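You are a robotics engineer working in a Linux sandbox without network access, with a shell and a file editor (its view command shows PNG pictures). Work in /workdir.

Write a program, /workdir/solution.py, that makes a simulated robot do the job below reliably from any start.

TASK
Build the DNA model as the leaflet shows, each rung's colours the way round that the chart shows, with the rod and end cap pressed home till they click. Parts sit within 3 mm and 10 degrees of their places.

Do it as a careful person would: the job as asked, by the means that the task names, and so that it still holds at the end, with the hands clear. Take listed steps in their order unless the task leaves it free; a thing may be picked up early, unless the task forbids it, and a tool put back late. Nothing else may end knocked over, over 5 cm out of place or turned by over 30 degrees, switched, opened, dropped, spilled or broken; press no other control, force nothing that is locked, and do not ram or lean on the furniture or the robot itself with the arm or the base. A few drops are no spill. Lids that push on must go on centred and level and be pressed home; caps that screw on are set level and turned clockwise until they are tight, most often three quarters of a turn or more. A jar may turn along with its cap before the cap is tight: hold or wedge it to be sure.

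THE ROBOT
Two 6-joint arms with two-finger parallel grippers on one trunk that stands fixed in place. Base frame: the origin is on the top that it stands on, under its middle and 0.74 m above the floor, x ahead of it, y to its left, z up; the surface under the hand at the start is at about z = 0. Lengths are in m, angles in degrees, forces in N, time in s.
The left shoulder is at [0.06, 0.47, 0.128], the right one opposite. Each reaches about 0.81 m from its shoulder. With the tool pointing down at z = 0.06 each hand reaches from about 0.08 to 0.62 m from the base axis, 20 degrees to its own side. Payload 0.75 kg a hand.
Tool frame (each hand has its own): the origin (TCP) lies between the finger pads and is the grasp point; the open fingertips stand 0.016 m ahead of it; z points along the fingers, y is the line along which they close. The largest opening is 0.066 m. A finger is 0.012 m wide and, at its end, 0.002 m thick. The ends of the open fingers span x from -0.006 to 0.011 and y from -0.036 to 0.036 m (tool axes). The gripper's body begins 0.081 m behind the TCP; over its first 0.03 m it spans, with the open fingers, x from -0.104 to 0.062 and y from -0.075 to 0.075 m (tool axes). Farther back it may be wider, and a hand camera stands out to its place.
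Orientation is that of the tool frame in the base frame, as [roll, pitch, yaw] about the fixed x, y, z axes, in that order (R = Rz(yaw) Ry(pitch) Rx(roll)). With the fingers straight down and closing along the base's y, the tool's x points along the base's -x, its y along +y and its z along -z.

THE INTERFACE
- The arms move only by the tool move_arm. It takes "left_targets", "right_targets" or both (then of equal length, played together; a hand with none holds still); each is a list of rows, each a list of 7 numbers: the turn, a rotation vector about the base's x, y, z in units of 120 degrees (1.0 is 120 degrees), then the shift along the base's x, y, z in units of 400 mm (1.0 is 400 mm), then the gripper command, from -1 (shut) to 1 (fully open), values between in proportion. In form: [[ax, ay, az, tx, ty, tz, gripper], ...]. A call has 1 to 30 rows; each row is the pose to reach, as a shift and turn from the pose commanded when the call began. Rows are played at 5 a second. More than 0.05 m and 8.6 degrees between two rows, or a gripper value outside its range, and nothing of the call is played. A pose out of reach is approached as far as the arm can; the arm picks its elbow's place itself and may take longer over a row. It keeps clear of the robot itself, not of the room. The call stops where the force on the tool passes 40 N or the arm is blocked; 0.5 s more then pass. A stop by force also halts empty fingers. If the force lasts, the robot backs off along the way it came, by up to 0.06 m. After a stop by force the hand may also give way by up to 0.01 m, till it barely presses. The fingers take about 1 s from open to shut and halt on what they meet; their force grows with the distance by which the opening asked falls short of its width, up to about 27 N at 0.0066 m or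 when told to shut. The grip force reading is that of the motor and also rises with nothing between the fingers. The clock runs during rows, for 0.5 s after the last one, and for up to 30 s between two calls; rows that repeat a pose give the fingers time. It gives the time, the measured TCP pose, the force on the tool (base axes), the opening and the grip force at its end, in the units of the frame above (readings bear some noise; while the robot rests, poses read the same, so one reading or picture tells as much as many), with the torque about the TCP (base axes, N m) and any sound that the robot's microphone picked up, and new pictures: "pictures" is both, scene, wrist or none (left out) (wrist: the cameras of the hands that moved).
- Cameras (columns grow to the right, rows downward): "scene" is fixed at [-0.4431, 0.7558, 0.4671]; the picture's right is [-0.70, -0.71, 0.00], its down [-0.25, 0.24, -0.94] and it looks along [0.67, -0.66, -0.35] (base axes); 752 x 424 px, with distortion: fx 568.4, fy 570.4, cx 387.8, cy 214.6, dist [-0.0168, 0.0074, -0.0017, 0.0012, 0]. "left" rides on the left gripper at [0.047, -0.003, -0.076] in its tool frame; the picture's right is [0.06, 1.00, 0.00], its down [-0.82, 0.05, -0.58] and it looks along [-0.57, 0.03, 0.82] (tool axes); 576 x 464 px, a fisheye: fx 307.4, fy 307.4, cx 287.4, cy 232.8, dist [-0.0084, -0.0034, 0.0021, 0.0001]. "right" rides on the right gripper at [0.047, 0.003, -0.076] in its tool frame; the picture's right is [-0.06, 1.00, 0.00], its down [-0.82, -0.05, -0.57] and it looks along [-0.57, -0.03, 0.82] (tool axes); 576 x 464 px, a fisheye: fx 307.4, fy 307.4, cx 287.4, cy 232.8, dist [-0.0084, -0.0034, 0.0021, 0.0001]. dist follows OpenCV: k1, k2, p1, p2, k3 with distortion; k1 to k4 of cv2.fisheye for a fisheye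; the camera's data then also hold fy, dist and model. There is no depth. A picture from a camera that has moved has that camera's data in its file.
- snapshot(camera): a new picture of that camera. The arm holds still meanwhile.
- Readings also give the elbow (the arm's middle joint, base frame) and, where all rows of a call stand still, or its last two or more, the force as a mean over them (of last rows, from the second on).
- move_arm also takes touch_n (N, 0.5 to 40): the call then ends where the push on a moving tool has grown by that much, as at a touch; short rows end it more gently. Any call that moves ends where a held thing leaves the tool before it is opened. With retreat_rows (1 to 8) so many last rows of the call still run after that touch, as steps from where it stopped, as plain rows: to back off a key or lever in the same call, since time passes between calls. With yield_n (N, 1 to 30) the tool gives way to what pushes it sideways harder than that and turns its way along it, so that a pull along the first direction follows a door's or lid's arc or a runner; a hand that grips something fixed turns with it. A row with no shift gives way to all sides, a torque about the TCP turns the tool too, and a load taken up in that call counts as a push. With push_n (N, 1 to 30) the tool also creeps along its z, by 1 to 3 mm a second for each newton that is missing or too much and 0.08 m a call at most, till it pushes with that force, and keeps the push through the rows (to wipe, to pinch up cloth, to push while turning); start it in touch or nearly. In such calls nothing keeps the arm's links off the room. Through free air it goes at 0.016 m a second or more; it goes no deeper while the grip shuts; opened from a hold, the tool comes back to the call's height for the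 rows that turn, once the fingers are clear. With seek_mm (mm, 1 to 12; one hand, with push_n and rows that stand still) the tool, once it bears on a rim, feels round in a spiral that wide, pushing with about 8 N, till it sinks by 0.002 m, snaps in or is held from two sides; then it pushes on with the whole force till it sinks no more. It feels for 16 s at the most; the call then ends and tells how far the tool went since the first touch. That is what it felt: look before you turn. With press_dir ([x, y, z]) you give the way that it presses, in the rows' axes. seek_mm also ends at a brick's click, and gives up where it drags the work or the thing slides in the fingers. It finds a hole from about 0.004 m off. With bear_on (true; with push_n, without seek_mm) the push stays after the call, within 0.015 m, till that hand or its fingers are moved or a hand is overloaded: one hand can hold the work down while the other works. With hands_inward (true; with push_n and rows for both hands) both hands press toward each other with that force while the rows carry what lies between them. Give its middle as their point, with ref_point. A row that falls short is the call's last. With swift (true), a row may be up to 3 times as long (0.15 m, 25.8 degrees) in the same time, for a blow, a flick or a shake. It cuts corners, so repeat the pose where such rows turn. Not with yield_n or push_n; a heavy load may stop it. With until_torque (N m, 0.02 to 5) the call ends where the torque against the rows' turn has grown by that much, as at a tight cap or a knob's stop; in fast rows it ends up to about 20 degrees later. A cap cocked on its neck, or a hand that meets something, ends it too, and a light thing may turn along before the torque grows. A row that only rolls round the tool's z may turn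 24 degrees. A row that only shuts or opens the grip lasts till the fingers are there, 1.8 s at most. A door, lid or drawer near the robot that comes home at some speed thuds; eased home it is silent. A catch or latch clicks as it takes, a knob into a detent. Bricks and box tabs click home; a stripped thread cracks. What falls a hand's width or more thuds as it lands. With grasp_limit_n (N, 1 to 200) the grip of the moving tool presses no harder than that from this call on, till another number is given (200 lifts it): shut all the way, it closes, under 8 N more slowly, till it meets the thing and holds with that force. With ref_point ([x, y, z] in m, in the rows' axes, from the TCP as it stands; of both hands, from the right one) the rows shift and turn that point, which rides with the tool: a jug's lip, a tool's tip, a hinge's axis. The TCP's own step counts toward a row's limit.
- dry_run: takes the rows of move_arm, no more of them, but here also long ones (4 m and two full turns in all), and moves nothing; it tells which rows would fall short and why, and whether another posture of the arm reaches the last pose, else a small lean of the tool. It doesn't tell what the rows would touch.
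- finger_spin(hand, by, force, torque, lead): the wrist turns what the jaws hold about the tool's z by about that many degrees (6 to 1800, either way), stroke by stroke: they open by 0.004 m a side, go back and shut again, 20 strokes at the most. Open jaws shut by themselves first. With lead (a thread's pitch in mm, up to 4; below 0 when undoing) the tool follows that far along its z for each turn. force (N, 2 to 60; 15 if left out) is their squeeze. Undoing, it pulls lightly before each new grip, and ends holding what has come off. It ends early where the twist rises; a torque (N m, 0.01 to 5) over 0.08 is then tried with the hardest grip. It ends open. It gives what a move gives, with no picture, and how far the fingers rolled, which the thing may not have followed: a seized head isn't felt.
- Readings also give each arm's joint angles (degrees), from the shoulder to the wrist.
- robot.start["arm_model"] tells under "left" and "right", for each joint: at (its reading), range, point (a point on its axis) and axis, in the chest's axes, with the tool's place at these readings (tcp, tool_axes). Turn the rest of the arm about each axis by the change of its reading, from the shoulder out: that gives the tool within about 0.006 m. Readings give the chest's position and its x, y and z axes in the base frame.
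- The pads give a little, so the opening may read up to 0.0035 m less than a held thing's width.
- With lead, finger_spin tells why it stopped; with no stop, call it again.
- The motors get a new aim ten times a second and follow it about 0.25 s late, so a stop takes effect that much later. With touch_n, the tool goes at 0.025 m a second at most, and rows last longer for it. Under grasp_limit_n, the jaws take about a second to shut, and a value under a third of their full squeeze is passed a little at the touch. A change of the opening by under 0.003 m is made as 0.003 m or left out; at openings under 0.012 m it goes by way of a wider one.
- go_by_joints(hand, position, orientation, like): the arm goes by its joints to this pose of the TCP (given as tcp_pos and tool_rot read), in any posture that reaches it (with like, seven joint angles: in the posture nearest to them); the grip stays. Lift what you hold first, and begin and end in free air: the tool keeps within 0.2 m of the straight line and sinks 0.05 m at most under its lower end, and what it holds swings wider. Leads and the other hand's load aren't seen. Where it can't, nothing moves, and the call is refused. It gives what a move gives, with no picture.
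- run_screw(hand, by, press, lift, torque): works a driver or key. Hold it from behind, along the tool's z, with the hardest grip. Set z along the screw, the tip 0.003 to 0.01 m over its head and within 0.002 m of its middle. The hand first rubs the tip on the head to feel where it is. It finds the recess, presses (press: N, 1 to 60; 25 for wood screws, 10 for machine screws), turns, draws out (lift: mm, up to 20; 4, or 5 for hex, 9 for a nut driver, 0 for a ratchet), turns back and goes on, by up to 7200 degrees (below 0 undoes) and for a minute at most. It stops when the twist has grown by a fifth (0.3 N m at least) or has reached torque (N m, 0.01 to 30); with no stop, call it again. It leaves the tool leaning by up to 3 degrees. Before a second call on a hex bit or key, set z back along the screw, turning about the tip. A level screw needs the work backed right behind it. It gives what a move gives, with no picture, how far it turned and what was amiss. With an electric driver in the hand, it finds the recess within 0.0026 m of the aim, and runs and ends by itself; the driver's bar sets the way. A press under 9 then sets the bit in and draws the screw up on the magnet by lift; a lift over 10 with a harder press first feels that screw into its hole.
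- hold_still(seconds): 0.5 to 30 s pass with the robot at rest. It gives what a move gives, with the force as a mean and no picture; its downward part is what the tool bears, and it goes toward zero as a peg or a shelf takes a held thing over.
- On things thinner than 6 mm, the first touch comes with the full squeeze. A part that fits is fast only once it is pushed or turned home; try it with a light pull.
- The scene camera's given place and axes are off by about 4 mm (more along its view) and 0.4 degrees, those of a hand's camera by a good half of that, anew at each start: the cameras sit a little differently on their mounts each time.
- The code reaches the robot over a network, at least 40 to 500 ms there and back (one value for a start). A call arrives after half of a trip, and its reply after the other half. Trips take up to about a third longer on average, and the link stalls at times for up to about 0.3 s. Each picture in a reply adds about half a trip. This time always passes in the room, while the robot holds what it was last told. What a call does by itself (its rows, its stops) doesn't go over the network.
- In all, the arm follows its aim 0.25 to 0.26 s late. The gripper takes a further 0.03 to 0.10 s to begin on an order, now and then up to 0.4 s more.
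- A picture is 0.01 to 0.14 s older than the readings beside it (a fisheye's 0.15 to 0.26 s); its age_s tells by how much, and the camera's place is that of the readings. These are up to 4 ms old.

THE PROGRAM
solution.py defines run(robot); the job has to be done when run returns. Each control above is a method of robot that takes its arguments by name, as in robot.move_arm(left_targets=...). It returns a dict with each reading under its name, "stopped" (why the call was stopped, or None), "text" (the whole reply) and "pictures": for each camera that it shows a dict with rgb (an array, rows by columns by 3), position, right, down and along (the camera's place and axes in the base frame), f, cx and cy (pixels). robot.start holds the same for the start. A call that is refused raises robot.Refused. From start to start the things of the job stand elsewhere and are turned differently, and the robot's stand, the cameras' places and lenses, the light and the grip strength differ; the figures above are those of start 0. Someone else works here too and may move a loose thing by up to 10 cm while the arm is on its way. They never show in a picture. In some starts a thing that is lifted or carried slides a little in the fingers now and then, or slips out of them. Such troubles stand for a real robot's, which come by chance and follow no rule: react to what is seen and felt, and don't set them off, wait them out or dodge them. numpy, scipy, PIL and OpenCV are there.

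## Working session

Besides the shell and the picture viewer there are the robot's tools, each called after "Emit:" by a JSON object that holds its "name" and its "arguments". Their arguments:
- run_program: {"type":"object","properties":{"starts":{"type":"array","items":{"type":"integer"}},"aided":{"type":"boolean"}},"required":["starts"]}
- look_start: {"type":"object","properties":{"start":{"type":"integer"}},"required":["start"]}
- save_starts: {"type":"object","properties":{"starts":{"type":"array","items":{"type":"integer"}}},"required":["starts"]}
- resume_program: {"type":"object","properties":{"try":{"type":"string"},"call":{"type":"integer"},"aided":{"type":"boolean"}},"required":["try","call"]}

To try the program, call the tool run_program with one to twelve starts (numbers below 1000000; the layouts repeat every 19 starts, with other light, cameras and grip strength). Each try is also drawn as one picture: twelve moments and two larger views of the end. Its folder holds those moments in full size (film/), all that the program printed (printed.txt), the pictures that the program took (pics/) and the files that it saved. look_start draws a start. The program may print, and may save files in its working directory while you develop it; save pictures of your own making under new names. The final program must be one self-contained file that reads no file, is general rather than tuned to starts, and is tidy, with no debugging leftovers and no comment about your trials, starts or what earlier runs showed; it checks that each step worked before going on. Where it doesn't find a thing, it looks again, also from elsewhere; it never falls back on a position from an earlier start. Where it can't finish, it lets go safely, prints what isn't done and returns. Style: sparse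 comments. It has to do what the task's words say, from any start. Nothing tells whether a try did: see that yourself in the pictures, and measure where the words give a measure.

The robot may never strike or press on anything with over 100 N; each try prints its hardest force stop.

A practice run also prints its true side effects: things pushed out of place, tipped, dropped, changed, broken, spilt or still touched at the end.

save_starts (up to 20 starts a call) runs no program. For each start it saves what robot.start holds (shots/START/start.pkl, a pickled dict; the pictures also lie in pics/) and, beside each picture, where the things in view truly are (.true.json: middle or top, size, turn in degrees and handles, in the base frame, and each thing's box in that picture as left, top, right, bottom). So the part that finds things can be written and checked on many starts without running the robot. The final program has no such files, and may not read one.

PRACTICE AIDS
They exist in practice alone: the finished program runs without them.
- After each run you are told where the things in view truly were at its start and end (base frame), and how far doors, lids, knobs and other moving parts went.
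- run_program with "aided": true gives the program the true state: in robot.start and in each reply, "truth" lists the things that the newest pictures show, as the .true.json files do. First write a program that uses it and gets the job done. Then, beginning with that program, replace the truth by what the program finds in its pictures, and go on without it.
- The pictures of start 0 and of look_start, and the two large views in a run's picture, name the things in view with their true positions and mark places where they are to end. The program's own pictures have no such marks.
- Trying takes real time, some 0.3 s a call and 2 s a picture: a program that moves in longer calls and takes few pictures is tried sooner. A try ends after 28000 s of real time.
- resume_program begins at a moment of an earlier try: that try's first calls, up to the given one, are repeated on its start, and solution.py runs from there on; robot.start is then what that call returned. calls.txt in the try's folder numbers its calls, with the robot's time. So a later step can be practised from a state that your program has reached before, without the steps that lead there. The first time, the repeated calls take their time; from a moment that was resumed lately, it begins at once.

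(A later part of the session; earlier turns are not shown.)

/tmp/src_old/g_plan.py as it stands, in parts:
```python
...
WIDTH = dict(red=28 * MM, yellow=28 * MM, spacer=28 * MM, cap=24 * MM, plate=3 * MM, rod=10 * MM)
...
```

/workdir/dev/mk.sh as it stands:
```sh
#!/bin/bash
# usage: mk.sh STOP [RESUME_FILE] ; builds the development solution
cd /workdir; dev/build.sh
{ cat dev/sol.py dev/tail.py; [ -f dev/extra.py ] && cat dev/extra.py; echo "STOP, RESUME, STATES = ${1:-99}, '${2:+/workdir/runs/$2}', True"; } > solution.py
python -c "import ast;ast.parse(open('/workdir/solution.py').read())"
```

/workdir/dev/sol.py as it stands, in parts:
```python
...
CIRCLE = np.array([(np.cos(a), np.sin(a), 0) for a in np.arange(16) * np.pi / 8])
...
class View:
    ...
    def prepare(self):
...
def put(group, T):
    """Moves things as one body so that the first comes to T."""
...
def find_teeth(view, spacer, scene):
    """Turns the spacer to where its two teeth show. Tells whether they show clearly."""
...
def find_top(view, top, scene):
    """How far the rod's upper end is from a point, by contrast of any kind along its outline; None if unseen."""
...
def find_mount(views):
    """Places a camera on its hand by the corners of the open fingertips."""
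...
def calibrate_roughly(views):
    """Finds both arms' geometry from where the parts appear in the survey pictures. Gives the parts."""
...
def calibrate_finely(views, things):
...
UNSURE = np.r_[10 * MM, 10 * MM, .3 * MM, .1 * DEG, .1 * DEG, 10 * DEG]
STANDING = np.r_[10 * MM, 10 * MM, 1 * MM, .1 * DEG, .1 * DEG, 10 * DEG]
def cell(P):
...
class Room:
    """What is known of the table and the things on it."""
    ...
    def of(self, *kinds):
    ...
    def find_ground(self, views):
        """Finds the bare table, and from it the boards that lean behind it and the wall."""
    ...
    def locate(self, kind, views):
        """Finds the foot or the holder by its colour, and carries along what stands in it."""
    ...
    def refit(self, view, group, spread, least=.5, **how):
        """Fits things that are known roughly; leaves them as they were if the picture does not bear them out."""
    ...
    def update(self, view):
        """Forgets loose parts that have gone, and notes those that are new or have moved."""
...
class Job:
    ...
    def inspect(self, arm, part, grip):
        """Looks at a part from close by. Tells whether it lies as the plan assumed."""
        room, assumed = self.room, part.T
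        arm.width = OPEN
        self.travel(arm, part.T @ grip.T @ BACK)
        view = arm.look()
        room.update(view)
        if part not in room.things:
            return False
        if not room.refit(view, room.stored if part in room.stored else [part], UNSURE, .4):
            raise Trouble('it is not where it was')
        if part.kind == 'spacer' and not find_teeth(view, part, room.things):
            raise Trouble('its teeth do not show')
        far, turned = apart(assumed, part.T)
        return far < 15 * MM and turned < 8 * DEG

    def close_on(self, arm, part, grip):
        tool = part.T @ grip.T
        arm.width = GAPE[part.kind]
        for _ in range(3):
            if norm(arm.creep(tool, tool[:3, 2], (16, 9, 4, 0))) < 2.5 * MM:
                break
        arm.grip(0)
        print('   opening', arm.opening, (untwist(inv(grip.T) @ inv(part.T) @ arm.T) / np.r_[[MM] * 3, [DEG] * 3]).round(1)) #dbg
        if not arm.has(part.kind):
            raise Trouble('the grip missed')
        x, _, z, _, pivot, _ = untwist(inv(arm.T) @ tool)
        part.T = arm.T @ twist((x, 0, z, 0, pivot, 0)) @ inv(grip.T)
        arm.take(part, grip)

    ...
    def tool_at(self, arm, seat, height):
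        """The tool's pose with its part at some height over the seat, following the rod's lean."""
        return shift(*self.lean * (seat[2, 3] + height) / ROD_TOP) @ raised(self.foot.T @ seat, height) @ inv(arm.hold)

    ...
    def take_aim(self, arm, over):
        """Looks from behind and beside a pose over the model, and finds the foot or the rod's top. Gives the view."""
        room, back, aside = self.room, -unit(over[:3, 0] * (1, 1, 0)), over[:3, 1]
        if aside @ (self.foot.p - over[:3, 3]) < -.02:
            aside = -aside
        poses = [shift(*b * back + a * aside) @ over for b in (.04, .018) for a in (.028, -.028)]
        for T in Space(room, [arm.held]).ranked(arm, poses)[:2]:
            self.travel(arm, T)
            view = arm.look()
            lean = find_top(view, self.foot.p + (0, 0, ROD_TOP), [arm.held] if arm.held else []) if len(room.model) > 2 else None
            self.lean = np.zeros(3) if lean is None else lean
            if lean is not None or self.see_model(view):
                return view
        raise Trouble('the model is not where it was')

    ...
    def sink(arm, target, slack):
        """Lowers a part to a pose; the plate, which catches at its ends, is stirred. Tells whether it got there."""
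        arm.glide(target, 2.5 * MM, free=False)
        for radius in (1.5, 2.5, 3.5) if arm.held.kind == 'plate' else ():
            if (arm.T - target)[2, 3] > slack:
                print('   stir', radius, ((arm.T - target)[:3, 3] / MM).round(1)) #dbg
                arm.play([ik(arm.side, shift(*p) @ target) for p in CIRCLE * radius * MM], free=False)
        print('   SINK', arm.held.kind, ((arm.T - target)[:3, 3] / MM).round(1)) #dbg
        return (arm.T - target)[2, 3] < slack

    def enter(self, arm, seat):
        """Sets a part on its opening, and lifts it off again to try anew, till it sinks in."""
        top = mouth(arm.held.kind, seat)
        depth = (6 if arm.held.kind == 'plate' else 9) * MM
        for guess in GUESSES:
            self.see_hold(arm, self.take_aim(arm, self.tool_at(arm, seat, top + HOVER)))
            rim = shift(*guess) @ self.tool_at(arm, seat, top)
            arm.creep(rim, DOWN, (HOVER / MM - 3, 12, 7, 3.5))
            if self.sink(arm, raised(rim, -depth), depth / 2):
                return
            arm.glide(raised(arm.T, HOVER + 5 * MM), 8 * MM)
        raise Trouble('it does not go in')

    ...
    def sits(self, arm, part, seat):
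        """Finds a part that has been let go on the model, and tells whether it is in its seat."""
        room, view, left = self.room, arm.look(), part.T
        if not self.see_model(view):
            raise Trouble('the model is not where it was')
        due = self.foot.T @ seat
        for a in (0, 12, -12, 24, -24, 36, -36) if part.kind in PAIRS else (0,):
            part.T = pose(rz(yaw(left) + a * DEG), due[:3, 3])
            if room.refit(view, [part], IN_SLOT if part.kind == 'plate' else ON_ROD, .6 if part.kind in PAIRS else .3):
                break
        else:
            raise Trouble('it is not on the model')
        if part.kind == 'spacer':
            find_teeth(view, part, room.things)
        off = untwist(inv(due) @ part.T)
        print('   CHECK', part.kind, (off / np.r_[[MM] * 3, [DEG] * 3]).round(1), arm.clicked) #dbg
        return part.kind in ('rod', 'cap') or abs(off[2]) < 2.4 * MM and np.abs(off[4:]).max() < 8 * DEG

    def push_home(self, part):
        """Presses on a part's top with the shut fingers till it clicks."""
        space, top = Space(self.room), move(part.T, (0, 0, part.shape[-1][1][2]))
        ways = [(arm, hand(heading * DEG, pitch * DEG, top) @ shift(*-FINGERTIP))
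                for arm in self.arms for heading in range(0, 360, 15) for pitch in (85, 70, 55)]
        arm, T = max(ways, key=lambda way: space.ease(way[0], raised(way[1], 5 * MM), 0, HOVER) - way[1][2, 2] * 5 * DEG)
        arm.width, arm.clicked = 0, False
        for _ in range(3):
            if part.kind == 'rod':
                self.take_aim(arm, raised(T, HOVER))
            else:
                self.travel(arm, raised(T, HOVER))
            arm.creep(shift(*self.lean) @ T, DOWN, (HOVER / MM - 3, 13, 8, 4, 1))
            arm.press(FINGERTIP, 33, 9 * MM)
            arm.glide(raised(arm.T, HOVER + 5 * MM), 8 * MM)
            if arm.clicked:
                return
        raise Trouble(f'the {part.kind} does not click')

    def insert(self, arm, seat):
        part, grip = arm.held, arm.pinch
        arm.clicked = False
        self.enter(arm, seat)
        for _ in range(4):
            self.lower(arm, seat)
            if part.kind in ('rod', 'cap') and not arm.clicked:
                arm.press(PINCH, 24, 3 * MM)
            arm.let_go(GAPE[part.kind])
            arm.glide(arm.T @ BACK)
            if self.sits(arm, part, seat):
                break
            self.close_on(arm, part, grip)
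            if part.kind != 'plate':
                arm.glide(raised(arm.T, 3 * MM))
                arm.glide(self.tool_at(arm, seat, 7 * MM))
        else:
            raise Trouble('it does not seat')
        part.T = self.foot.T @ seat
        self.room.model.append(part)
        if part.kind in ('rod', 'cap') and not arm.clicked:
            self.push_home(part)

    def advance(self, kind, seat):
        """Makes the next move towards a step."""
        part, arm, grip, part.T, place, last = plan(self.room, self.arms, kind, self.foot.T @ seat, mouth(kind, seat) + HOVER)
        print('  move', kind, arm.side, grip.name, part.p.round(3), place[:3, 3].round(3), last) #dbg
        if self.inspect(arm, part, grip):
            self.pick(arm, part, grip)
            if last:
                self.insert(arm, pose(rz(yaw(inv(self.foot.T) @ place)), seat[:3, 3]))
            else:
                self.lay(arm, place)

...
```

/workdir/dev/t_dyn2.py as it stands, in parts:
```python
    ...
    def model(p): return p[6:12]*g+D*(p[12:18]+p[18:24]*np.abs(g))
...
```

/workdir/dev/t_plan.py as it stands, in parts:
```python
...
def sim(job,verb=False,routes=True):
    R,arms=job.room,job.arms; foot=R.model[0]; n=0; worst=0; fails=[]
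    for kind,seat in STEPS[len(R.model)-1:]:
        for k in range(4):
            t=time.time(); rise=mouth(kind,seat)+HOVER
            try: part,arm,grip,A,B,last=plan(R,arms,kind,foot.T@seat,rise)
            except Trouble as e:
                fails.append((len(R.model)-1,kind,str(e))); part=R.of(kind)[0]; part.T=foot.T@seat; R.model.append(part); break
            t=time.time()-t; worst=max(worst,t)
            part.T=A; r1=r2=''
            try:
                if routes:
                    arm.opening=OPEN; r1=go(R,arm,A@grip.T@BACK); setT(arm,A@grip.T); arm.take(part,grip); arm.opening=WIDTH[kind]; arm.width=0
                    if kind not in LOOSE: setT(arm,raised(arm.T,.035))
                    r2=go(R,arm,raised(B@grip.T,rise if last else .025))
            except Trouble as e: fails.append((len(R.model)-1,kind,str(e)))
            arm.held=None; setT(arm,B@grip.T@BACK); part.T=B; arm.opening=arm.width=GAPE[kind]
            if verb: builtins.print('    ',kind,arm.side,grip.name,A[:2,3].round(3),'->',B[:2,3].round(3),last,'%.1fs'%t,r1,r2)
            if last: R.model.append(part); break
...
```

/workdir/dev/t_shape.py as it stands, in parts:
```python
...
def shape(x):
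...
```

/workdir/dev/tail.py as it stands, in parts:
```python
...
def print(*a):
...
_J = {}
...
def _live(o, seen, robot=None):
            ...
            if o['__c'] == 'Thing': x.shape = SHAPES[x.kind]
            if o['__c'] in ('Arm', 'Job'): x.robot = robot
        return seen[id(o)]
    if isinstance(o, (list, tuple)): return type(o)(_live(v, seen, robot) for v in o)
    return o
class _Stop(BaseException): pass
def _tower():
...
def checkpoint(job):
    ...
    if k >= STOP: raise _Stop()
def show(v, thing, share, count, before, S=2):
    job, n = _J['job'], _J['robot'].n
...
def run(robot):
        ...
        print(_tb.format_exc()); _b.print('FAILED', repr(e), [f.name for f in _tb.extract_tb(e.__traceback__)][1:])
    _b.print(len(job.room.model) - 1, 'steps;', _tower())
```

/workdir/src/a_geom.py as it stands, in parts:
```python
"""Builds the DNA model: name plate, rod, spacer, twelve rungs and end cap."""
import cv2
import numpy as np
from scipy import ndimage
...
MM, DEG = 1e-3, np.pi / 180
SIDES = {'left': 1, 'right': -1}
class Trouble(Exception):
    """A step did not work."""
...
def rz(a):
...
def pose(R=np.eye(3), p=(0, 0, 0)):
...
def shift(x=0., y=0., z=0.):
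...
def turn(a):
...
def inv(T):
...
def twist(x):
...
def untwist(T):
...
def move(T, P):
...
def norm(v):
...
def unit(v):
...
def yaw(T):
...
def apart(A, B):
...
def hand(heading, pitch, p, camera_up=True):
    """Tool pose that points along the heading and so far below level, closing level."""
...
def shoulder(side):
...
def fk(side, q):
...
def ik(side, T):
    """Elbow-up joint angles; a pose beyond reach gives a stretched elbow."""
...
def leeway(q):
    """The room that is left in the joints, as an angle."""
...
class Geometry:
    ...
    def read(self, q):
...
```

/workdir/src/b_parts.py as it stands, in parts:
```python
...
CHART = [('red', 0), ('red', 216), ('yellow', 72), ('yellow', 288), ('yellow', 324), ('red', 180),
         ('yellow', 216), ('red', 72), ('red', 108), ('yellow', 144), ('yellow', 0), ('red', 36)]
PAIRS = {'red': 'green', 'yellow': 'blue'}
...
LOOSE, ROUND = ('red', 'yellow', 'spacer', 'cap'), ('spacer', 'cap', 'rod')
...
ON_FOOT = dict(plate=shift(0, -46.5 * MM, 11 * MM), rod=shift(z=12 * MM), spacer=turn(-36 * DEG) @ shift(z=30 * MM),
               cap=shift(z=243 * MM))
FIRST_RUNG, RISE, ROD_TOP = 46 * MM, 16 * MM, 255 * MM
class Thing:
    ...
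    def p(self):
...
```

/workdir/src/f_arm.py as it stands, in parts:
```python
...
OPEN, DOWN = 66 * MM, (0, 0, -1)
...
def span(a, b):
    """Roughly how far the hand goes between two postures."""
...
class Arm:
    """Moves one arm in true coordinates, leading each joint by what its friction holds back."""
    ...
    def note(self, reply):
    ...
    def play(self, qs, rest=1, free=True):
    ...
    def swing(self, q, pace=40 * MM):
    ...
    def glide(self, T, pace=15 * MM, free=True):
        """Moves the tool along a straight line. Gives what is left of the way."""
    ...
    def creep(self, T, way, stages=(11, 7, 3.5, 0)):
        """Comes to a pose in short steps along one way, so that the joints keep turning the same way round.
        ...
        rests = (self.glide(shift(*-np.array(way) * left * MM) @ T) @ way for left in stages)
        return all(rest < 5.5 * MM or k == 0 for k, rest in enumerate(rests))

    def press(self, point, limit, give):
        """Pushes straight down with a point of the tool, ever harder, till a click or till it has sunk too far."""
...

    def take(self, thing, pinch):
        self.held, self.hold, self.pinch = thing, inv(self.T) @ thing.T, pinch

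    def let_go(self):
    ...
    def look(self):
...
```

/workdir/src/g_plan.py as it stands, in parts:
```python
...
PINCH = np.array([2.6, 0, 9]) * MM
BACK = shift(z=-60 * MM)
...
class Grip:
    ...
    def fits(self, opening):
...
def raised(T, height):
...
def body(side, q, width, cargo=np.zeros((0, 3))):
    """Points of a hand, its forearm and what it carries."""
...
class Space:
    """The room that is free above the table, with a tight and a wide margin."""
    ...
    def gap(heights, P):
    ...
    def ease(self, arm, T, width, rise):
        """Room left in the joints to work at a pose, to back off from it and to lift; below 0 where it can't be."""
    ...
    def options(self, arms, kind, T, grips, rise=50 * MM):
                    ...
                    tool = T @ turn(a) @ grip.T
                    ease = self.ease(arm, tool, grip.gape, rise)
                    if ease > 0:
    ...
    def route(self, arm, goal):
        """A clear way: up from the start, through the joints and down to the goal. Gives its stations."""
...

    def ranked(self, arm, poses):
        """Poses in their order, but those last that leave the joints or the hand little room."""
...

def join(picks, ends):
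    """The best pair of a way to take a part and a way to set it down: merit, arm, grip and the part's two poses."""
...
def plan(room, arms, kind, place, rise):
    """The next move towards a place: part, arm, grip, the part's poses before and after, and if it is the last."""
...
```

```bash
cd /workdir; sed -i 's/rest < 5.5 \* MM or k == 0/rest < 6.5 * MM or k == 0/' src/f_arm.py; cat > src/h_task.py <<'E'


# ---------------------------------------------------------------- the job

# Places of the left tool for looking round: x, y, z, heading, pitch, camera up. The right one's are mirrored.
PARK = (.3, .42, .32, 0, 90, False)
SURVEY = [(.4, .42, .32, 0, 90, False), (.4, .2, .31, 0, 90, False), (.26, .16, .31, 0, 95, False),
          (.24, .42, .32, 0, 95, False), (.17, .25, .31, -20, 100, False), (.27, .07, .29, -70, 70, False),
          (.3, .04, .29, -100, 50, True), (.3, .04, .16, -100, 50, True), (.27, .06, .16, -25, 55, True),
          (.27, .06, .29, -25, 50, True)]
HOMEWARD = (.27, .12, .3, 0, 90, False)

STEPS = ([(kind, ON_FOOT[kind]) for kind in ('plate', 'rod', 'spacer')]
         + [(kind, turn(a * DEG) @ shift(z=FIRST_RUNG + k * RISE)) for k, (kind, a) in enumerate(CHART)]
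         + [('cap', ON_FOOT['cap'])])

IN_HAND = np.r_[4 * MM, 1 * MM, 4 * MM, 1 * DEG, 8 * DEG, 4 * DEG]
FLAT_IN_HAND = np.r_[2 * MM, .2 * MM, 2 * MM, .2 * DEG, 4 * DEG, .2 * DEG]
LONG_IN_HAND = np.r_[2 * MM, 1 * MM, .5 * MM, 2 * DEG, 8 * DEG, 1 * DEG]
ON_ROD = np.r_[1 * MM, 1 * MM, 4 * MM, 2 * DEG, 2 * DEG, 10 * DEG]
IN_SLOT = np.r_[2 * MM, 1 * MM, 4 * MM, 4 * DEG, 6 * DEG, 1 * DEG]
GUESSES = [np.zeros(3)] * 2 + [CIRCLE[6 * k % 16] * (1.2 + .15 * k) * MM for k in range(14)]
FINGERTIP = np.array([-2.7, 0, 16]) * MM
HOVER = 26 * MM


def station(arm, x, y, z, heading, pitch, camera_up):
    s = SIDES[arm.side]
    return hand(heading * s * DEG, pitch * DEG, (x, y * s, z), camera_up)


def mouth(kind, seat):
    """How far above its seat a part first meets the model, and how far above that it is clear of it."""
    return dict(plate=21 * MM, rod=30 * MM).get(kind, ROD_TOP) - seat[2, 3], HOVER + 18 * MM * (kind == 'rod')


class Job:
    def __init__(self, robot):
        self.robot, self.arms, self.room = robot, [Arm(robot, side) for side in SIDES], Room()
        self.lean, self.searches, self.aim = np.zeros(3), 0, None

    @property
    def foot(self):
        return self.room.model[0]

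    def survey(self):
        room, views = self.room, []
        for arm in self.arms:
            inward = .2 * (shoulder(arm.side) - arm.T[:3, 3])
            arm.glide(shift(*inward[:2], .32 - arm.T[2, 3]) @ arm.T, 30 * MM)
        for arm in self.arms:
            arm.swing(ik(arm.side, station(arm, *PARK)))
        for arm in self.arms:
            for place in SURVEY + [HOMEWARD, PARK]:
                arm.swing(ik(arm.side, station(arm, *place)))
                views += [arm.look()] if place in SURVEY else []
            find_mount(views[-len(SURVEY):][:5])
        room.things = calibrate_roughly(views)
        room.find_ground(views)
        room.things = [t for t in room.things if room.table[cell(t.p)]]
        for kind in ('foot', 'holder'):
            room.locate(kind, views)
        calibrate_finely(views, room.things)
        for view in views:
            view.prepare()
            room.update(view)

    def search(self):
        """Looks over the table again with the empty hands, each time from other places."""
        room, views = self.room, []
        self.searches += 1
        aside = shift(*CIRCLE[5 * self.searches % 16] * .03 + (0, 0, .02))
        for arm in (arm for arm in self.arms if not arm.held):
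            arm.width = OPEN
            for T in Space(room).usable(arm, [aside @ station(arm, *place) for place in SURVEY[:6]]):
                self.travel(arm, T)
                views.append(arm.look())
        room.locate('foot', views)
        if len(room.model) < 3:
            room.locate('holder', views)
        for view in views:
            room.update(view)
        print('  SEARCH', sorted((t.kind, *t.p[:2].round(2).tolist()) for t in room.of(*LOOSE))) #dbg

    def park(self, arm):
        place = station(arm, *PARK)
        if arm.held:
            place = pose(rz(-np.arctan2(*arm.T[1::-1, 1]) + np.pi) @ arm.T[:3, :3], place[:3, 3] + (.06, 0, 0))
            place = max((pose(rz(a) @ arm.T[:3, :3], place[:3, 3]) for a in np.arange(0, 360, 15) * DEG),
                        key=lambda T: min(leeway(ik(arm.side, T)), .2) - .1 * span(ik(arm.side, T), arm.q))
        if norm((arm.T - place)[:3, 3]) > .03:
            self.follow(arm, place)

    def travel(self, arm, goal):
        for other in self.arms:
            if other is not arm:
                self.park(other)
        self.follow(arm, goal)

    def follow(self, arm, goal):
        way = Space(self.room, [arm.held]).route(arm, goal)
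        if span(arm.q, way[0]) > 1 * MM:
            arm.glide(fk(arm.side, way[0]), 25 * MM)
        for q in way[1:]:
            arm.swing(q)
        if span(way[-1], ik(arm.side, goal)) > 1 * MM:
            arm.glide(goal, 25 * MM)

    def inspect(self, arm, part, grip):
        """Looks at a part from close by. Tells whether it lies as the plan assumed."""
        room, assumed = self.room, part.T
        arm.width = OPEN
        self.travel(arm, part.T @ grip.T @ BACK)
        view = arm.look()
        room.update(view)
        if part not in room.things:
            return False
        if not room.refit(view, room.stored if part in room.stored else [part], UNSURE, .4):
            raise Trouble('it is not where it was')
        if part.kind == 'spacer' and not find_teeth(view, part, room.things):
            raise Trouble('its teeth do not show')
        far, turned = apart(assumed, part.T)
        return far < 15 * MM and turned < 8 * DEG

    @staticmethod
    def close_on(arm, part, grip):
        tool = part.T @ grip.T
        arm.width, arm.pinch = grip.gape, grip
        for _ in range(3):
            free = arm.creep(tool, tool[:3, 2], (16, 9, 4, 0))
            if not free or apart(arm.T, tool)[0] < 2.5 * MM:
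                break
        if free:
            arm.grip(0)
        print('   opening', arm.opening, (untwist(inv(grip.T) @ inv(part.T) @ arm.T) / np.r_[[MM] * 3, [DEG] * 3]).round(1)) #dbg
        if not grip.fits(arm.opening):
            arm.let_go()
            arm.glide(tool @ BACK)
            raise Trouble('the grip missed')
        x, _, z, _, pivot, _ = untwist(inv(arm.T) @ tool)
        part.T = arm.T @ twist((x, 0, z, 0, pivot, 0)) @ inv(grip.T)
        arm.take(part)

    def pick(self, arm, part, grip):
        self.close_on(arm, part, grip)
        if part in self.room.stored:
            self.room.stored.remove(part)
            arm.glide(raised(arm.T, 45 * MM), 5 * MM)

    def lay(self, arm, place):
        part, tool = arm.held, place @ arm.pinch.T
        self.travel(arm, raised(tool, 30 * MM))
        arm.creep(tool, DOWN, (14, 6, 0))
        arm.let_go()
        part.T = pose(rz(yaw(part.T)), part.p * (1, 1, 0))
        arm.glide(arm.T @ BACK)

    def tool_at(self, arm, seat, height):
        """The tool's pose with its part at some height over the seat, following the rod's lean."""
        return shift(*self.lean * (seat[2, 3] + height) / ROD_TOP) @ raised(self.foot.T @ seat, height) @ inv(arm.hold)

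    def see_model(self, view):
        put(self.room.model, pose(rz(yaw(self.foot.T)), self.foot.p * (1, 1, 0)))
        return self.room.refit(view, self.room.model, STANDING)

    def take_aim(self, arm, over):
        """Looks from behind and beside a pose over the model, and finds the foot or the rod's top. Gives the view."""
        room, back, aside = self.room, -unit(over[:3, 0] * (1, 1, 0)), over[:3, 1]
        if aside @ (self.foot.p - over[:3, 3]) < -.02:
            aside = -aside
        poses = [shift(*b * back + a * aside) @ over for b in (.04, .018) for a in (.028, -.028)]
        for T in Space(room, [arm.held]).usable(arm, poses)[:2]:
            self.travel(arm, T)
            view = arm.look()
            lean = find_top(view, self.foot.p + (0, 0, ROD_TOP), [arm.held] if arm.held else []) if len(room.model) > 2 else None
            self.lean = np.zeros(3) if lean is None else lean
            if lean is not None or self.see_model(view):
                return view
        raise Trouble('the model is not where it was')

    def see_hold(self, arm, view):
        """Finds the part in the fingers. Tells whether it is still held well enough to be fitted."""
        part = arm.held
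        frame = pose(part.T[:3, :3] @ rz(np.arctan2(*arm.pinch.T[1::-1, 1]) - np.pi / 2), move(arm.T, PINCH))
        spread = dict(plate=FLAT_IN_HAND, rod=LONG_IN_HAND).get(part.kind, IN_HAND)
        seen = self.room.refit(view, [part], spread, reaches=(12, 8, 5, 3, 2), frame=frame)
        arm.take(part)
        slid = untwist(inv(arm.hold @ arm.pinch.T @ shift(*PINCH)) @ shift(*PINCH))
        print('   HOLD', part.kind, seen, (slid / np.r_[[MM] * 3, [DEG] * 3]).round(1)) #dbg
        return part.kind not in LOOSE or seen and norm(slid[:3]) < 5.5 * MM and abs(slid[4]) < 8 * DEG

    @staticmethod
    def sink(arm, target, slack):
        """Lowers a part to a pose; the plate, which catches at its ends, is stirred. Tells whether it got there."""
        arm.glide(target, 2.5 * MM, free=False)
        for radius in (1.5, 2.5, 3.5) if arm.held.kind == 'plate' else ():
            if (arm.T - target)[2, 3] > slack:
                print('   stir', radius, ((arm.T - target)[:3, 3] / MM).round(1)) #dbg
                arm.play([ik(arm.side, shift(*p) @ target) for p in CIRCLE * radius * MM], free=False)
        print('   SINK', arm.held.kind, ((arm.T - target)[:3, 3] / MM).round(1)) #dbg
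        return (arm.T - target)[2, 3] < slack

    def enter(self, arm, seat):
        """Sets a part on its opening, and lifts it off again to try anew, till it sinks in."""
        kind = arm.held.kind
        (top, hover), depth = mouth(kind, seat), (6 if kind == 'plate' else 9) * MM
        for guess in GUESSES:
            if not self.see_hold(arm, self.take_aim(arm, self.tool_at(arm, seat, top + hover))):
                arm.pinch = copy(arm.pinch)
                return False
            rim = shift(*guess) @ self.tool_at(arm, seat, top)
            free = arm.creep(rim, DOWN, [left for left in (hover / MM - 3, 30, 21, 12, 7, 3.5) if left < hover / MM - 2])
            if free and self.sink(arm, raised(rim, -depth), depth / 2) or arm.clicked:
                return True
            early = (arm.T - rim)[2, 3]
            if kind not in LOOSE and early > 3 * MM:
                print('   EARLY', early) #dbg
                arm.hold = arm.hold @ shift(z=-early)
            arm.glide(raised(arm.T, hover + 5 * MM), 8 * MM)
        raise Trouble('it does not go in')

    def lower(self, arm, seat):
        """Brings a part down to its seat, and presses it home if it is one that clicks."""
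        kind, height = arm.held.kind, (arm.held.T - self.foot.T @ seat)[2, 3]
        for left in np.linspace(height, 8 * MM, int(height / .07) + 2)[1:] if height > 14 * MM else ():
            if arm.glide(self.tool_at(arm, seat, left), 6 * MM)[2] < -7 * MM:
                return
        self.sink(arm, self.tool_at(arm, seat, -2 * MM), 4 * MM)
        if kind in ('rod', 'cap') and not arm.clicked:
            arm.press(PINCH, 24, (10 if kind == 'rod' else 3) * MM)

    def sits(self, arm, part, seat):
        """Finds a part that has been let go on the model, and tells whether it is in its seat."""
        room, view, left = self.room, arm.look(), part.T
        if not self.see_model(view):
            raise Trouble('the model is not where it was')
        due = self.foot.T @ seat
        for a in (0, 12, -12, 24, -24, 36, -36) if part.kind in PAIRS else (0,):
            part.T = pose(rz(yaw(left) + a * DEG), due[:3, 3])
            if room.refit(view, [part], IN_SLOT if part.kind == 'plate' else ON_ROD, .6 if part.kind in PAIRS else .3):
                break
        else:
            raise Trouble('it is not on the model')
        if part.kind == 'spacer':
            find_teeth(view, part, room.things)
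        off = untwist(inv(due) @ part.T)
        print('   CHECK', part.kind, (off / np.r_[[MM] * 3, [DEG] * 3]).round(1), arm.clicked) #dbg
        return part.kind in ('rod', 'cap') or abs(off[2]) < 2.4 * MM and np.abs(off[4:]).max() < 8 * DEG

    def push_home(self, part):
        """Presses on a part's top with the shut fingers till it clicks."""
        space, top = Space(self.room), move(part.T, (0, 0, part.shape[-1][1][2]))
        ways = [(arm, hand(heading * DEG, pitch * DEG, top) @ shift(*-FINGERTIP))
                for arm in self.arms for heading in range(0, 360, 15) for pitch in (85, 70, 55)]
        arm, T = max(ways, key=lambda way: space.ease(way[0], raised(way[1], 5 * MM), 0, HOVER) - way[1][2, 2] * 5 * DEG)
        arm.width, arm.clicked = 0, False
        for _ in range(3):
            if part.kind == 'rod':
                self.take_aim(arm, raised(T, HOVER))
            else:
                self.travel(arm, raised(T, HOVER))
            arm.creep(shift(*self.lean) @ T, DOWN, (HOVER / MM - 3, 13, 8, 4, 1))
            arm.press(FINGERTIP, 33, 9 * MM)
            arm.glide(raised(arm.T, HOVER + 5 * MM), 8 * MM)
            if arm.clicked:
                return
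        raise Trouble(f'the {part.kind} does not click')

    def insert(self, arm, seat):
        part, grip = arm.held, arm.pinch
        arm.clicked = False
        if not self.enter(arm, seat):
            return
        for _ in range(4):
            with suppress(Trouble):
                self.lower(arm, seat)
            arm.let_go()
            arm.glide(arm.T @ BACK)
            if self.sits(arm, part, seat):
                break
            self.close_on(arm, part, grip)
            if part.kind != 'plate':
                arm.glide(raised(arm.T, 3 * MM))
                arm.glide(self.tool_at(arm, seat, 7 * MM))
        else:
            raise Trouble('it does not seat')
        part.T = self.foot.T @ seat
        self.room.model.append(part)
        if part.kind in ('rod', 'cap') and not arm.clicked:
            self.push_home(part)

    def advance(self, kind, seat):
        """Makes the next move towards a step."""
        if not self.room.model:
            raise Trouble('the foot is not in sight')
        part, arm, grip, part.T, place, last = plan(self.room, self.arms, kind, self.foot.T @ seat, sum(mouth(kind, seat)))
        print('  move', kind, arm.side, grip.name, part.p.round(3), place[:3, 3].round(3), last) #dbg
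        if not arm.held:
            self.aim = arm, part.T @ grip.T
            if not self.inspect(arm, part, grip):
                return
            self.pick(arm, part, grip)
        self.aim = arm, place @ grip.T
        if last:
            self.insert(arm, pose(rz(yaw(inv(self.foot.T) @ place)), seat[:3, 3]))
        else:
            self.lay(arm, place)

    def recover(self):
        """After a failed move: shuns its posture, feels what the hands still hold, and looks round."""
        if self.aim:
            arm, T = self.aim
            arm.shunned.append(ik(arm.side, T))
        self.aim, reply = None, self.robot.hold_still(seconds=1)
        for arm in self.arms:
            arm.note(reply)
            if arm.held and not arm.pinch.fits(arm.opening):
                print('  LOST', arm.held.kind, arm.held.p.round(3), arm.opening) #dbg
                self.room.things.remove(arm.held)
                arm.held = None
        self.search()

    def step(self, kind, seat):
        count, trouble = max(len(self.room.model), 1), None
        for _ in range(16):
            try:
                if trouble:
                    self.recover()
                trouble = None
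                self.advance(kind, seat)
            except Trouble as error:
                trouble = error
                print('  TROUBLE', kind, error) #dbg
                note_trouble(kind, error) #dbg
            if len(self.room.model) > count:
                for arm in self.arms:
                    arm.shunned = []
                return
        raise trouble or Trouble('it does not stay in place')

    def build(self):
        if not self.room.model: #dbg
            self.survey()
        for kind, seat in STEPS[max(len(self.room.model) - 1, 0):]:
            checkpoint(self) #dbg
            self.step(kind, seat)
        for arm in self.arms:
            self.park(arm)
        checkpoint(self) #dbg


def run(robot):
    Job(robot).build()
E
python - <<'E'
def sub(f,a,b,n=1):
    s=open(f).read(); assert a in s,(f,a); open(f,'w').write(s.replace(a,b) if n==0 else s.replace(a,b,n))
A,F,G,H='src/a_geom.py','src/f_arm.py','src/g_plan.py','src/h_task.py'
sub(A,'import cv2\n','from contextlib import suppress\nfrom copy import copy\n\nimport cv2\n')
sub(H,"""            place = pose(rz(-np.arctan2(*arm.T[1::-1, 1]) + np.pi) @ arm.T[:3, :3], place[:3, 3] + (.06, 0, 0))
""","")
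sub(F,'''    def take(self, thing, pinch):
        self.held, self.hold, self.pinch = thing, inv(self.T) @ thing.T, pinch
''','''    def take(self, thing):
        self.held, self.hold = thing, inv(self.T) @ thing.T
''')
s=open(G).read()
a,b=s.index("    def ranked("),s.index("def join(")
s=s[:a]+'''    def usable(self, arm, poses):
        """Those poses that can be taken, in their order, but the cramped ones last."""
        def room(T):
            q = ik(arm.side, T)
            return min(leeway(q - arm.geometry.x[:6]) / (5 * DEG), self.gap(self.tight, body(arm.side, q, arm.opening)) / .01, 1)

        return sorted((T for T in poses if room(T) > -.4), key=lambda T: -room(T))


'''+s[b:]
open(G,'w').write(s)
T='dev/tail.py'
sub(T,"def show(","""def note_trouble(kind, error):
    _J.setdefault('troubles', []).append('%d:%s:%s' % (_J['robot'].n, kind, str(error)[:70]))
    print('TRUE', _tower())
    if len(_J['troubles']) > 7: raise _Stop()
def show(""")
sub(T,"    _b.print(len(job.room.model) - 1, 'steps;', _tower())","""    _b.print(len(job.room.model) - 1, 'steps;', _J.get('troubles', ''))
    print('END', _tower())""")
sub(T,"if o['__c'] in ('Arm', 'Job'): x.robot = robot","""if o['__c'] in ('Arm', 'Job'): x.robot = robot
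            for k, v in dict(Arm=dict(shunned=[]), Job=dict(searches=0, aim=None)).get(o['__c'], {}).items(): x.__dict__.setdefault(k, v)""")
sub('dev/t_plan.py',"rise=mouth(kind,seat)+HOVER","rise=sum(mouth(kind,seat))")
sub('dev/t_plan.py',"arm.take(part,grip); arm.opening=WIDTH[kind]","arm.pinch=grip; arm.take(part); arm.opening=grip.width")
sub('dev/t_plan.py',"GAPE[kind]","grip.gape")
E
dev/mk.sh 99; cd dev; python t_plan.py 013_start1 | tail -6
```

```text
     yellow right (-11, 48, (0, 0, 12.5)) [ 0.383 -0.315] -> [ 0.272 -0.003] True 0.1s 2/0.2s 2/0.1s
     yellow left (-4, 48, (0, 0, 12.5)) [0.43  0.075] -> [ 0.272 -0.003] True 0.0s 3/0.1s 2/0.2s
     red left (90, 52, (-47.5, -16.5, 17)) [0.147 0.36 ] -> [0.18  0.256] False 4.3s 2/0.2s 2/0.1s
     red left (17, 48, (0, 0, 12.5)) [0.18  0.256] -> [ 0.272 -0.003] True 0.0s 2/0.1s 2/0.2s
     cap left (0, 65, (0, 0, 15)) [0.486 0.33 ] -> [ 0.272 -0.003] True 0.1s 2/0.1s 2/0.2s
013_start1 foot [ 0.272 -0.003] -83 relays 4 worst 4.3s []
```

```bash
cd /workdir; ls; ls src dev runs; wc -l src/*.py solution.py; cat dev/mk.sh dev/build.sh dev/tail.py
```

```text
dev
pics
runs
shots
solution.py
src
start0
dev:
arm1.py
ba0.py
ba1.py
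base0.py
build.sh
cam.py
exp1.py
exp2.py
kfit.py
kin.py
lay.py
mk.sh
ov.py
probe.py
probe2.py
probe3.py
q.py
rec.py
sol.py
st.py
t_cal.py
t_dyn.py
t_dyn2.py
t_dyn3.py
t_plan.py
t_plate.py
t_shape.py
t_spot.py
t_teeth.py
t_top.py
tail.py
util.py
vis.py

runs:
002_start1
003_start1
004_start1
005_start1
006_start0
006_start15
006_start18
006_start3
006_start4
006_start8
007_start1
007_start13
007_start15
007_start18
007_start2
007_start5
007_start8
007_start9
008_start2
009_start2
010_start2
011_start2
012_start2
013_start1
013_start13
013_start5
013_start8
014_start8
015_start6
015_start7
015_start8
016_start10
016_start11
016_start12
016_start6
016_start7
016_start8
017_start6
018_start6
019_start6
020_start6
021_start17

src:
a_geom.py
b_parts.py
c_vision.py
d_calib.py
e_room.py
f_arm.py
g_plan.py
h_task.py
   186 src/a_geom.py
   136 src/b_parts.py
   274 src/c_vision.py
   141 src/d_calib.py
   143 src/e_room.py
   147 src/f_arm.py
   216 src/g_plan.py
   352 src/h_task.py
  1687 solution.py
  3282 total
#!/bin/bash
# usage: mk.sh STOP [RESUME_FILE] ; builds the development solution
cd /workdir; dev/build.sh
{ cat dev/sol.py dev/tail.py; [ -f dev/extra.py ] && cat dev/extra.py; echo "STOP, RESUME, STATES = ${1:-99}, '${2:+/workdir/runs/$2}', True"; } > solution.py
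python -c "import ast;ast.parse(open('/workdir/solution.py').read())"
#!/bin/bash
cd /workdir; cat src/[a-z]_*.py > dev/sol.py


import pickle as _pk, io as _io, traceback as _tb
np.set_printoptions(suppress=True, linewidth=200)
import builtins as _b
_LOG = []
def print(*a):
    if not _LOG: _LOG.append(open('log.txt', 'w'))
    _b.print(*a, file=_LOG[0], flush=True)
class _Rec:
    def __init__(s, robot):
        s._r, s.start, s.Refused, s.n, s.last = robot, robot.start, robot.Refused, 0, robot.start
        s._f = open('rec.pkl', 'wb'); _pk.dump(('start', {}, robot.start), s._f)
    def __getattr__(s, name):
        def call(**kw):
            r = getattr(s._r, name)(**kw); s.n += 1
            if 'time' in r: s.last = r
            if 'truth' in r and r.get('pictures'): s.truth = r['truth']
            _pk.dump((name, kw, r), s._f); s._f.flush()
            extra = [k for k in r if k not in _KNOWN and not k.startswith(('left', 'right'))]
            if extra: print('   REPLY', s.n, {k: r[k] for k in extra})
            return r
        return call
_KNOWN = ('stopped', 'text', 'time', 'chest position', 'chest axes', 'truth', 'pictures', 'taken')
_J = {}
class _Un(_pk.Unpickler):
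    def find_class(s, m, n): return globals()[n] if n in ('Job', 'Arm', 'Room', 'Thing', 'Geometry', 'Grip') else super().find_class(m, n)
def _plain(o, seen):
    if type(o).__name__ in ('Job', 'Arm', 'Room', 'Thing', 'Geometry', 'Grip'):
        if id(o) not in seen:
            seen[id(o)] = d = {'__c': type(o).__name__}
            d.update({k: _plain(v, seen) for k, v in o.__dict__.items() if k not in ('robot', 'shape')})
        return seen[id(o)]
    if isinstance(o, (list, tuple)): return type(o)(_plain(v, seen) for v in o)
    return o
def _live(o, seen, robot=None):
    if isinstance(o, dict) and '__c' in o:
        if id(o) not in seen:
            seen[id(o)] = x = object.__new__(globals()[o['__c']])
            x.__dict__.update({k: _live(v, seen, robot) for k, v in o.items() if k != '__c'})
            if o['__c'] == 'Thing': x.shape = SHAPES[x.kind]
            if o['__c'] in ('Arm', 'Job'): x.robot = robot
            for k, v in dict(Arm=dict(shunned=[]), Job=dict(searches=0, aim=None)).get(o['__c'], {}).items(): x.__dict__.setdefault(k, v)
        return seen[id(o)]
    if isinstance(o, (list, tuple)): return type(o)(_live(v, seen, robot) for v in o)
    return o
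class _Stop(BaseException): pass
def _tower():
    tr = getattr(_J['robot'], 'truth', [])
    f = [t for t in tr if 'foot' in t['name']]
    if not f: return ''
    f = f[0]; c = np.array(f['centre'])
    on = sorted([t for t in tr if t is not f and norm(np.array(t['centre'][:2]) - c[:2]) < .05 and t['centre'][2] > .02], key=lambda t: t['centre'][2])
    return 'foot %s %d | ' % (f['centre'][:2], f['yaw']) + ' '.join('%s:z%d,a%d,t%d,d%d' % (t['name'][:3], t['foot_top_z'][0] * 1000 + .5, (t['yaw'] - f['yaw']) % 360, t['tilt'], norm(np.array(t['centre'][:2]) - c[:2]) * 1000 + .5) for t in on)
def checkpoint(job):
    robot, k = _J['robot'], len(job.room.model) - 1
    _pk.dump((_plain(job, {}), k, robot.n), open('ck%02d.pkl' % k, 'wb'))
    print('TRUE', _tower())
    print('STEP', k, (STEPS + [('done',)])[k][0], 'after call', robot.n, 't %.0f' % robot.last['time'])
    if k >= STOP: raise _Stop()
def note_trouble(kind, error):
    _J.setdefault('troubles', []).append('%d:%s:%s' % (_J['robot'].n, kind, str(error)[:70]))
    print('TRUE', _tower())
    if len(_J['troubles']) > 7: raise _Stop()
def show(v, thing, share, count, before, S=2):
    job, n = _J['job'], _J['robot'].n
    d = untwist(inv(before) @ thing.T) / np.r_[[MM] * 3, [DEG] * 3]
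    print('  ', n, 'fit', thing.kind, 'share %.2f' % share, count, d.round(1))
    things, tag = job.room.things, 'v'
    _pk.dump((_plain(job, {}), before, [a.geometry for a in job.arms].index(v.geometry), v.opening), open('st%03d_%s.pkl' % (n, tag), 'wb')) if STATES else 0
    im = cv2.resize(np.ascontiguousarray(v.rgb[:, :, ::-1]).astype(np.uint8), None, fx=S, fy=S, interpolation=cv2.INTER_CUBIC)
    for t in things:
        if norm(t.p - v.eye) > .42: continue
        W = move(t.T, outline(t.shape, move(inv(t.T), v.eye))[0])
        ok = cast(things, v.eye, unit(W - v.eye))[0] > norm(W - v.eye) - .0012
        for u in np.clip(v.project(W[ok]), -9, 999): cv2.circle(im, tuple(np.round((u + .5) * S - .5).astype(int).tolist()), 1, (255, 0, 255), -1)
    cv2.imwrite('ov%03d_%s.jpg' % (n, tag), im)
def run(robot):
    robot = _Rec(robot)
    try:
        if RESUME:
            d, _, robot.n = _pk.load(open(RESUME, 'rb'))
            job = _live(d, {}, robot)
        else: job = Job(robot)
        _J['job'], _J['robot'] = job, robot
        job.build()
    except _Stop: pass
    except Exception as e:
        print(_tb.format_exc()); _b.print('FAILED', repr(e), [f.name for f in _tb.extract_tb(e.__traceback__)][1:])
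    _b.print(len(job.room.model) - 1, 'steps;', _J.get('troubles', ''))
    print('END', _tower())
```

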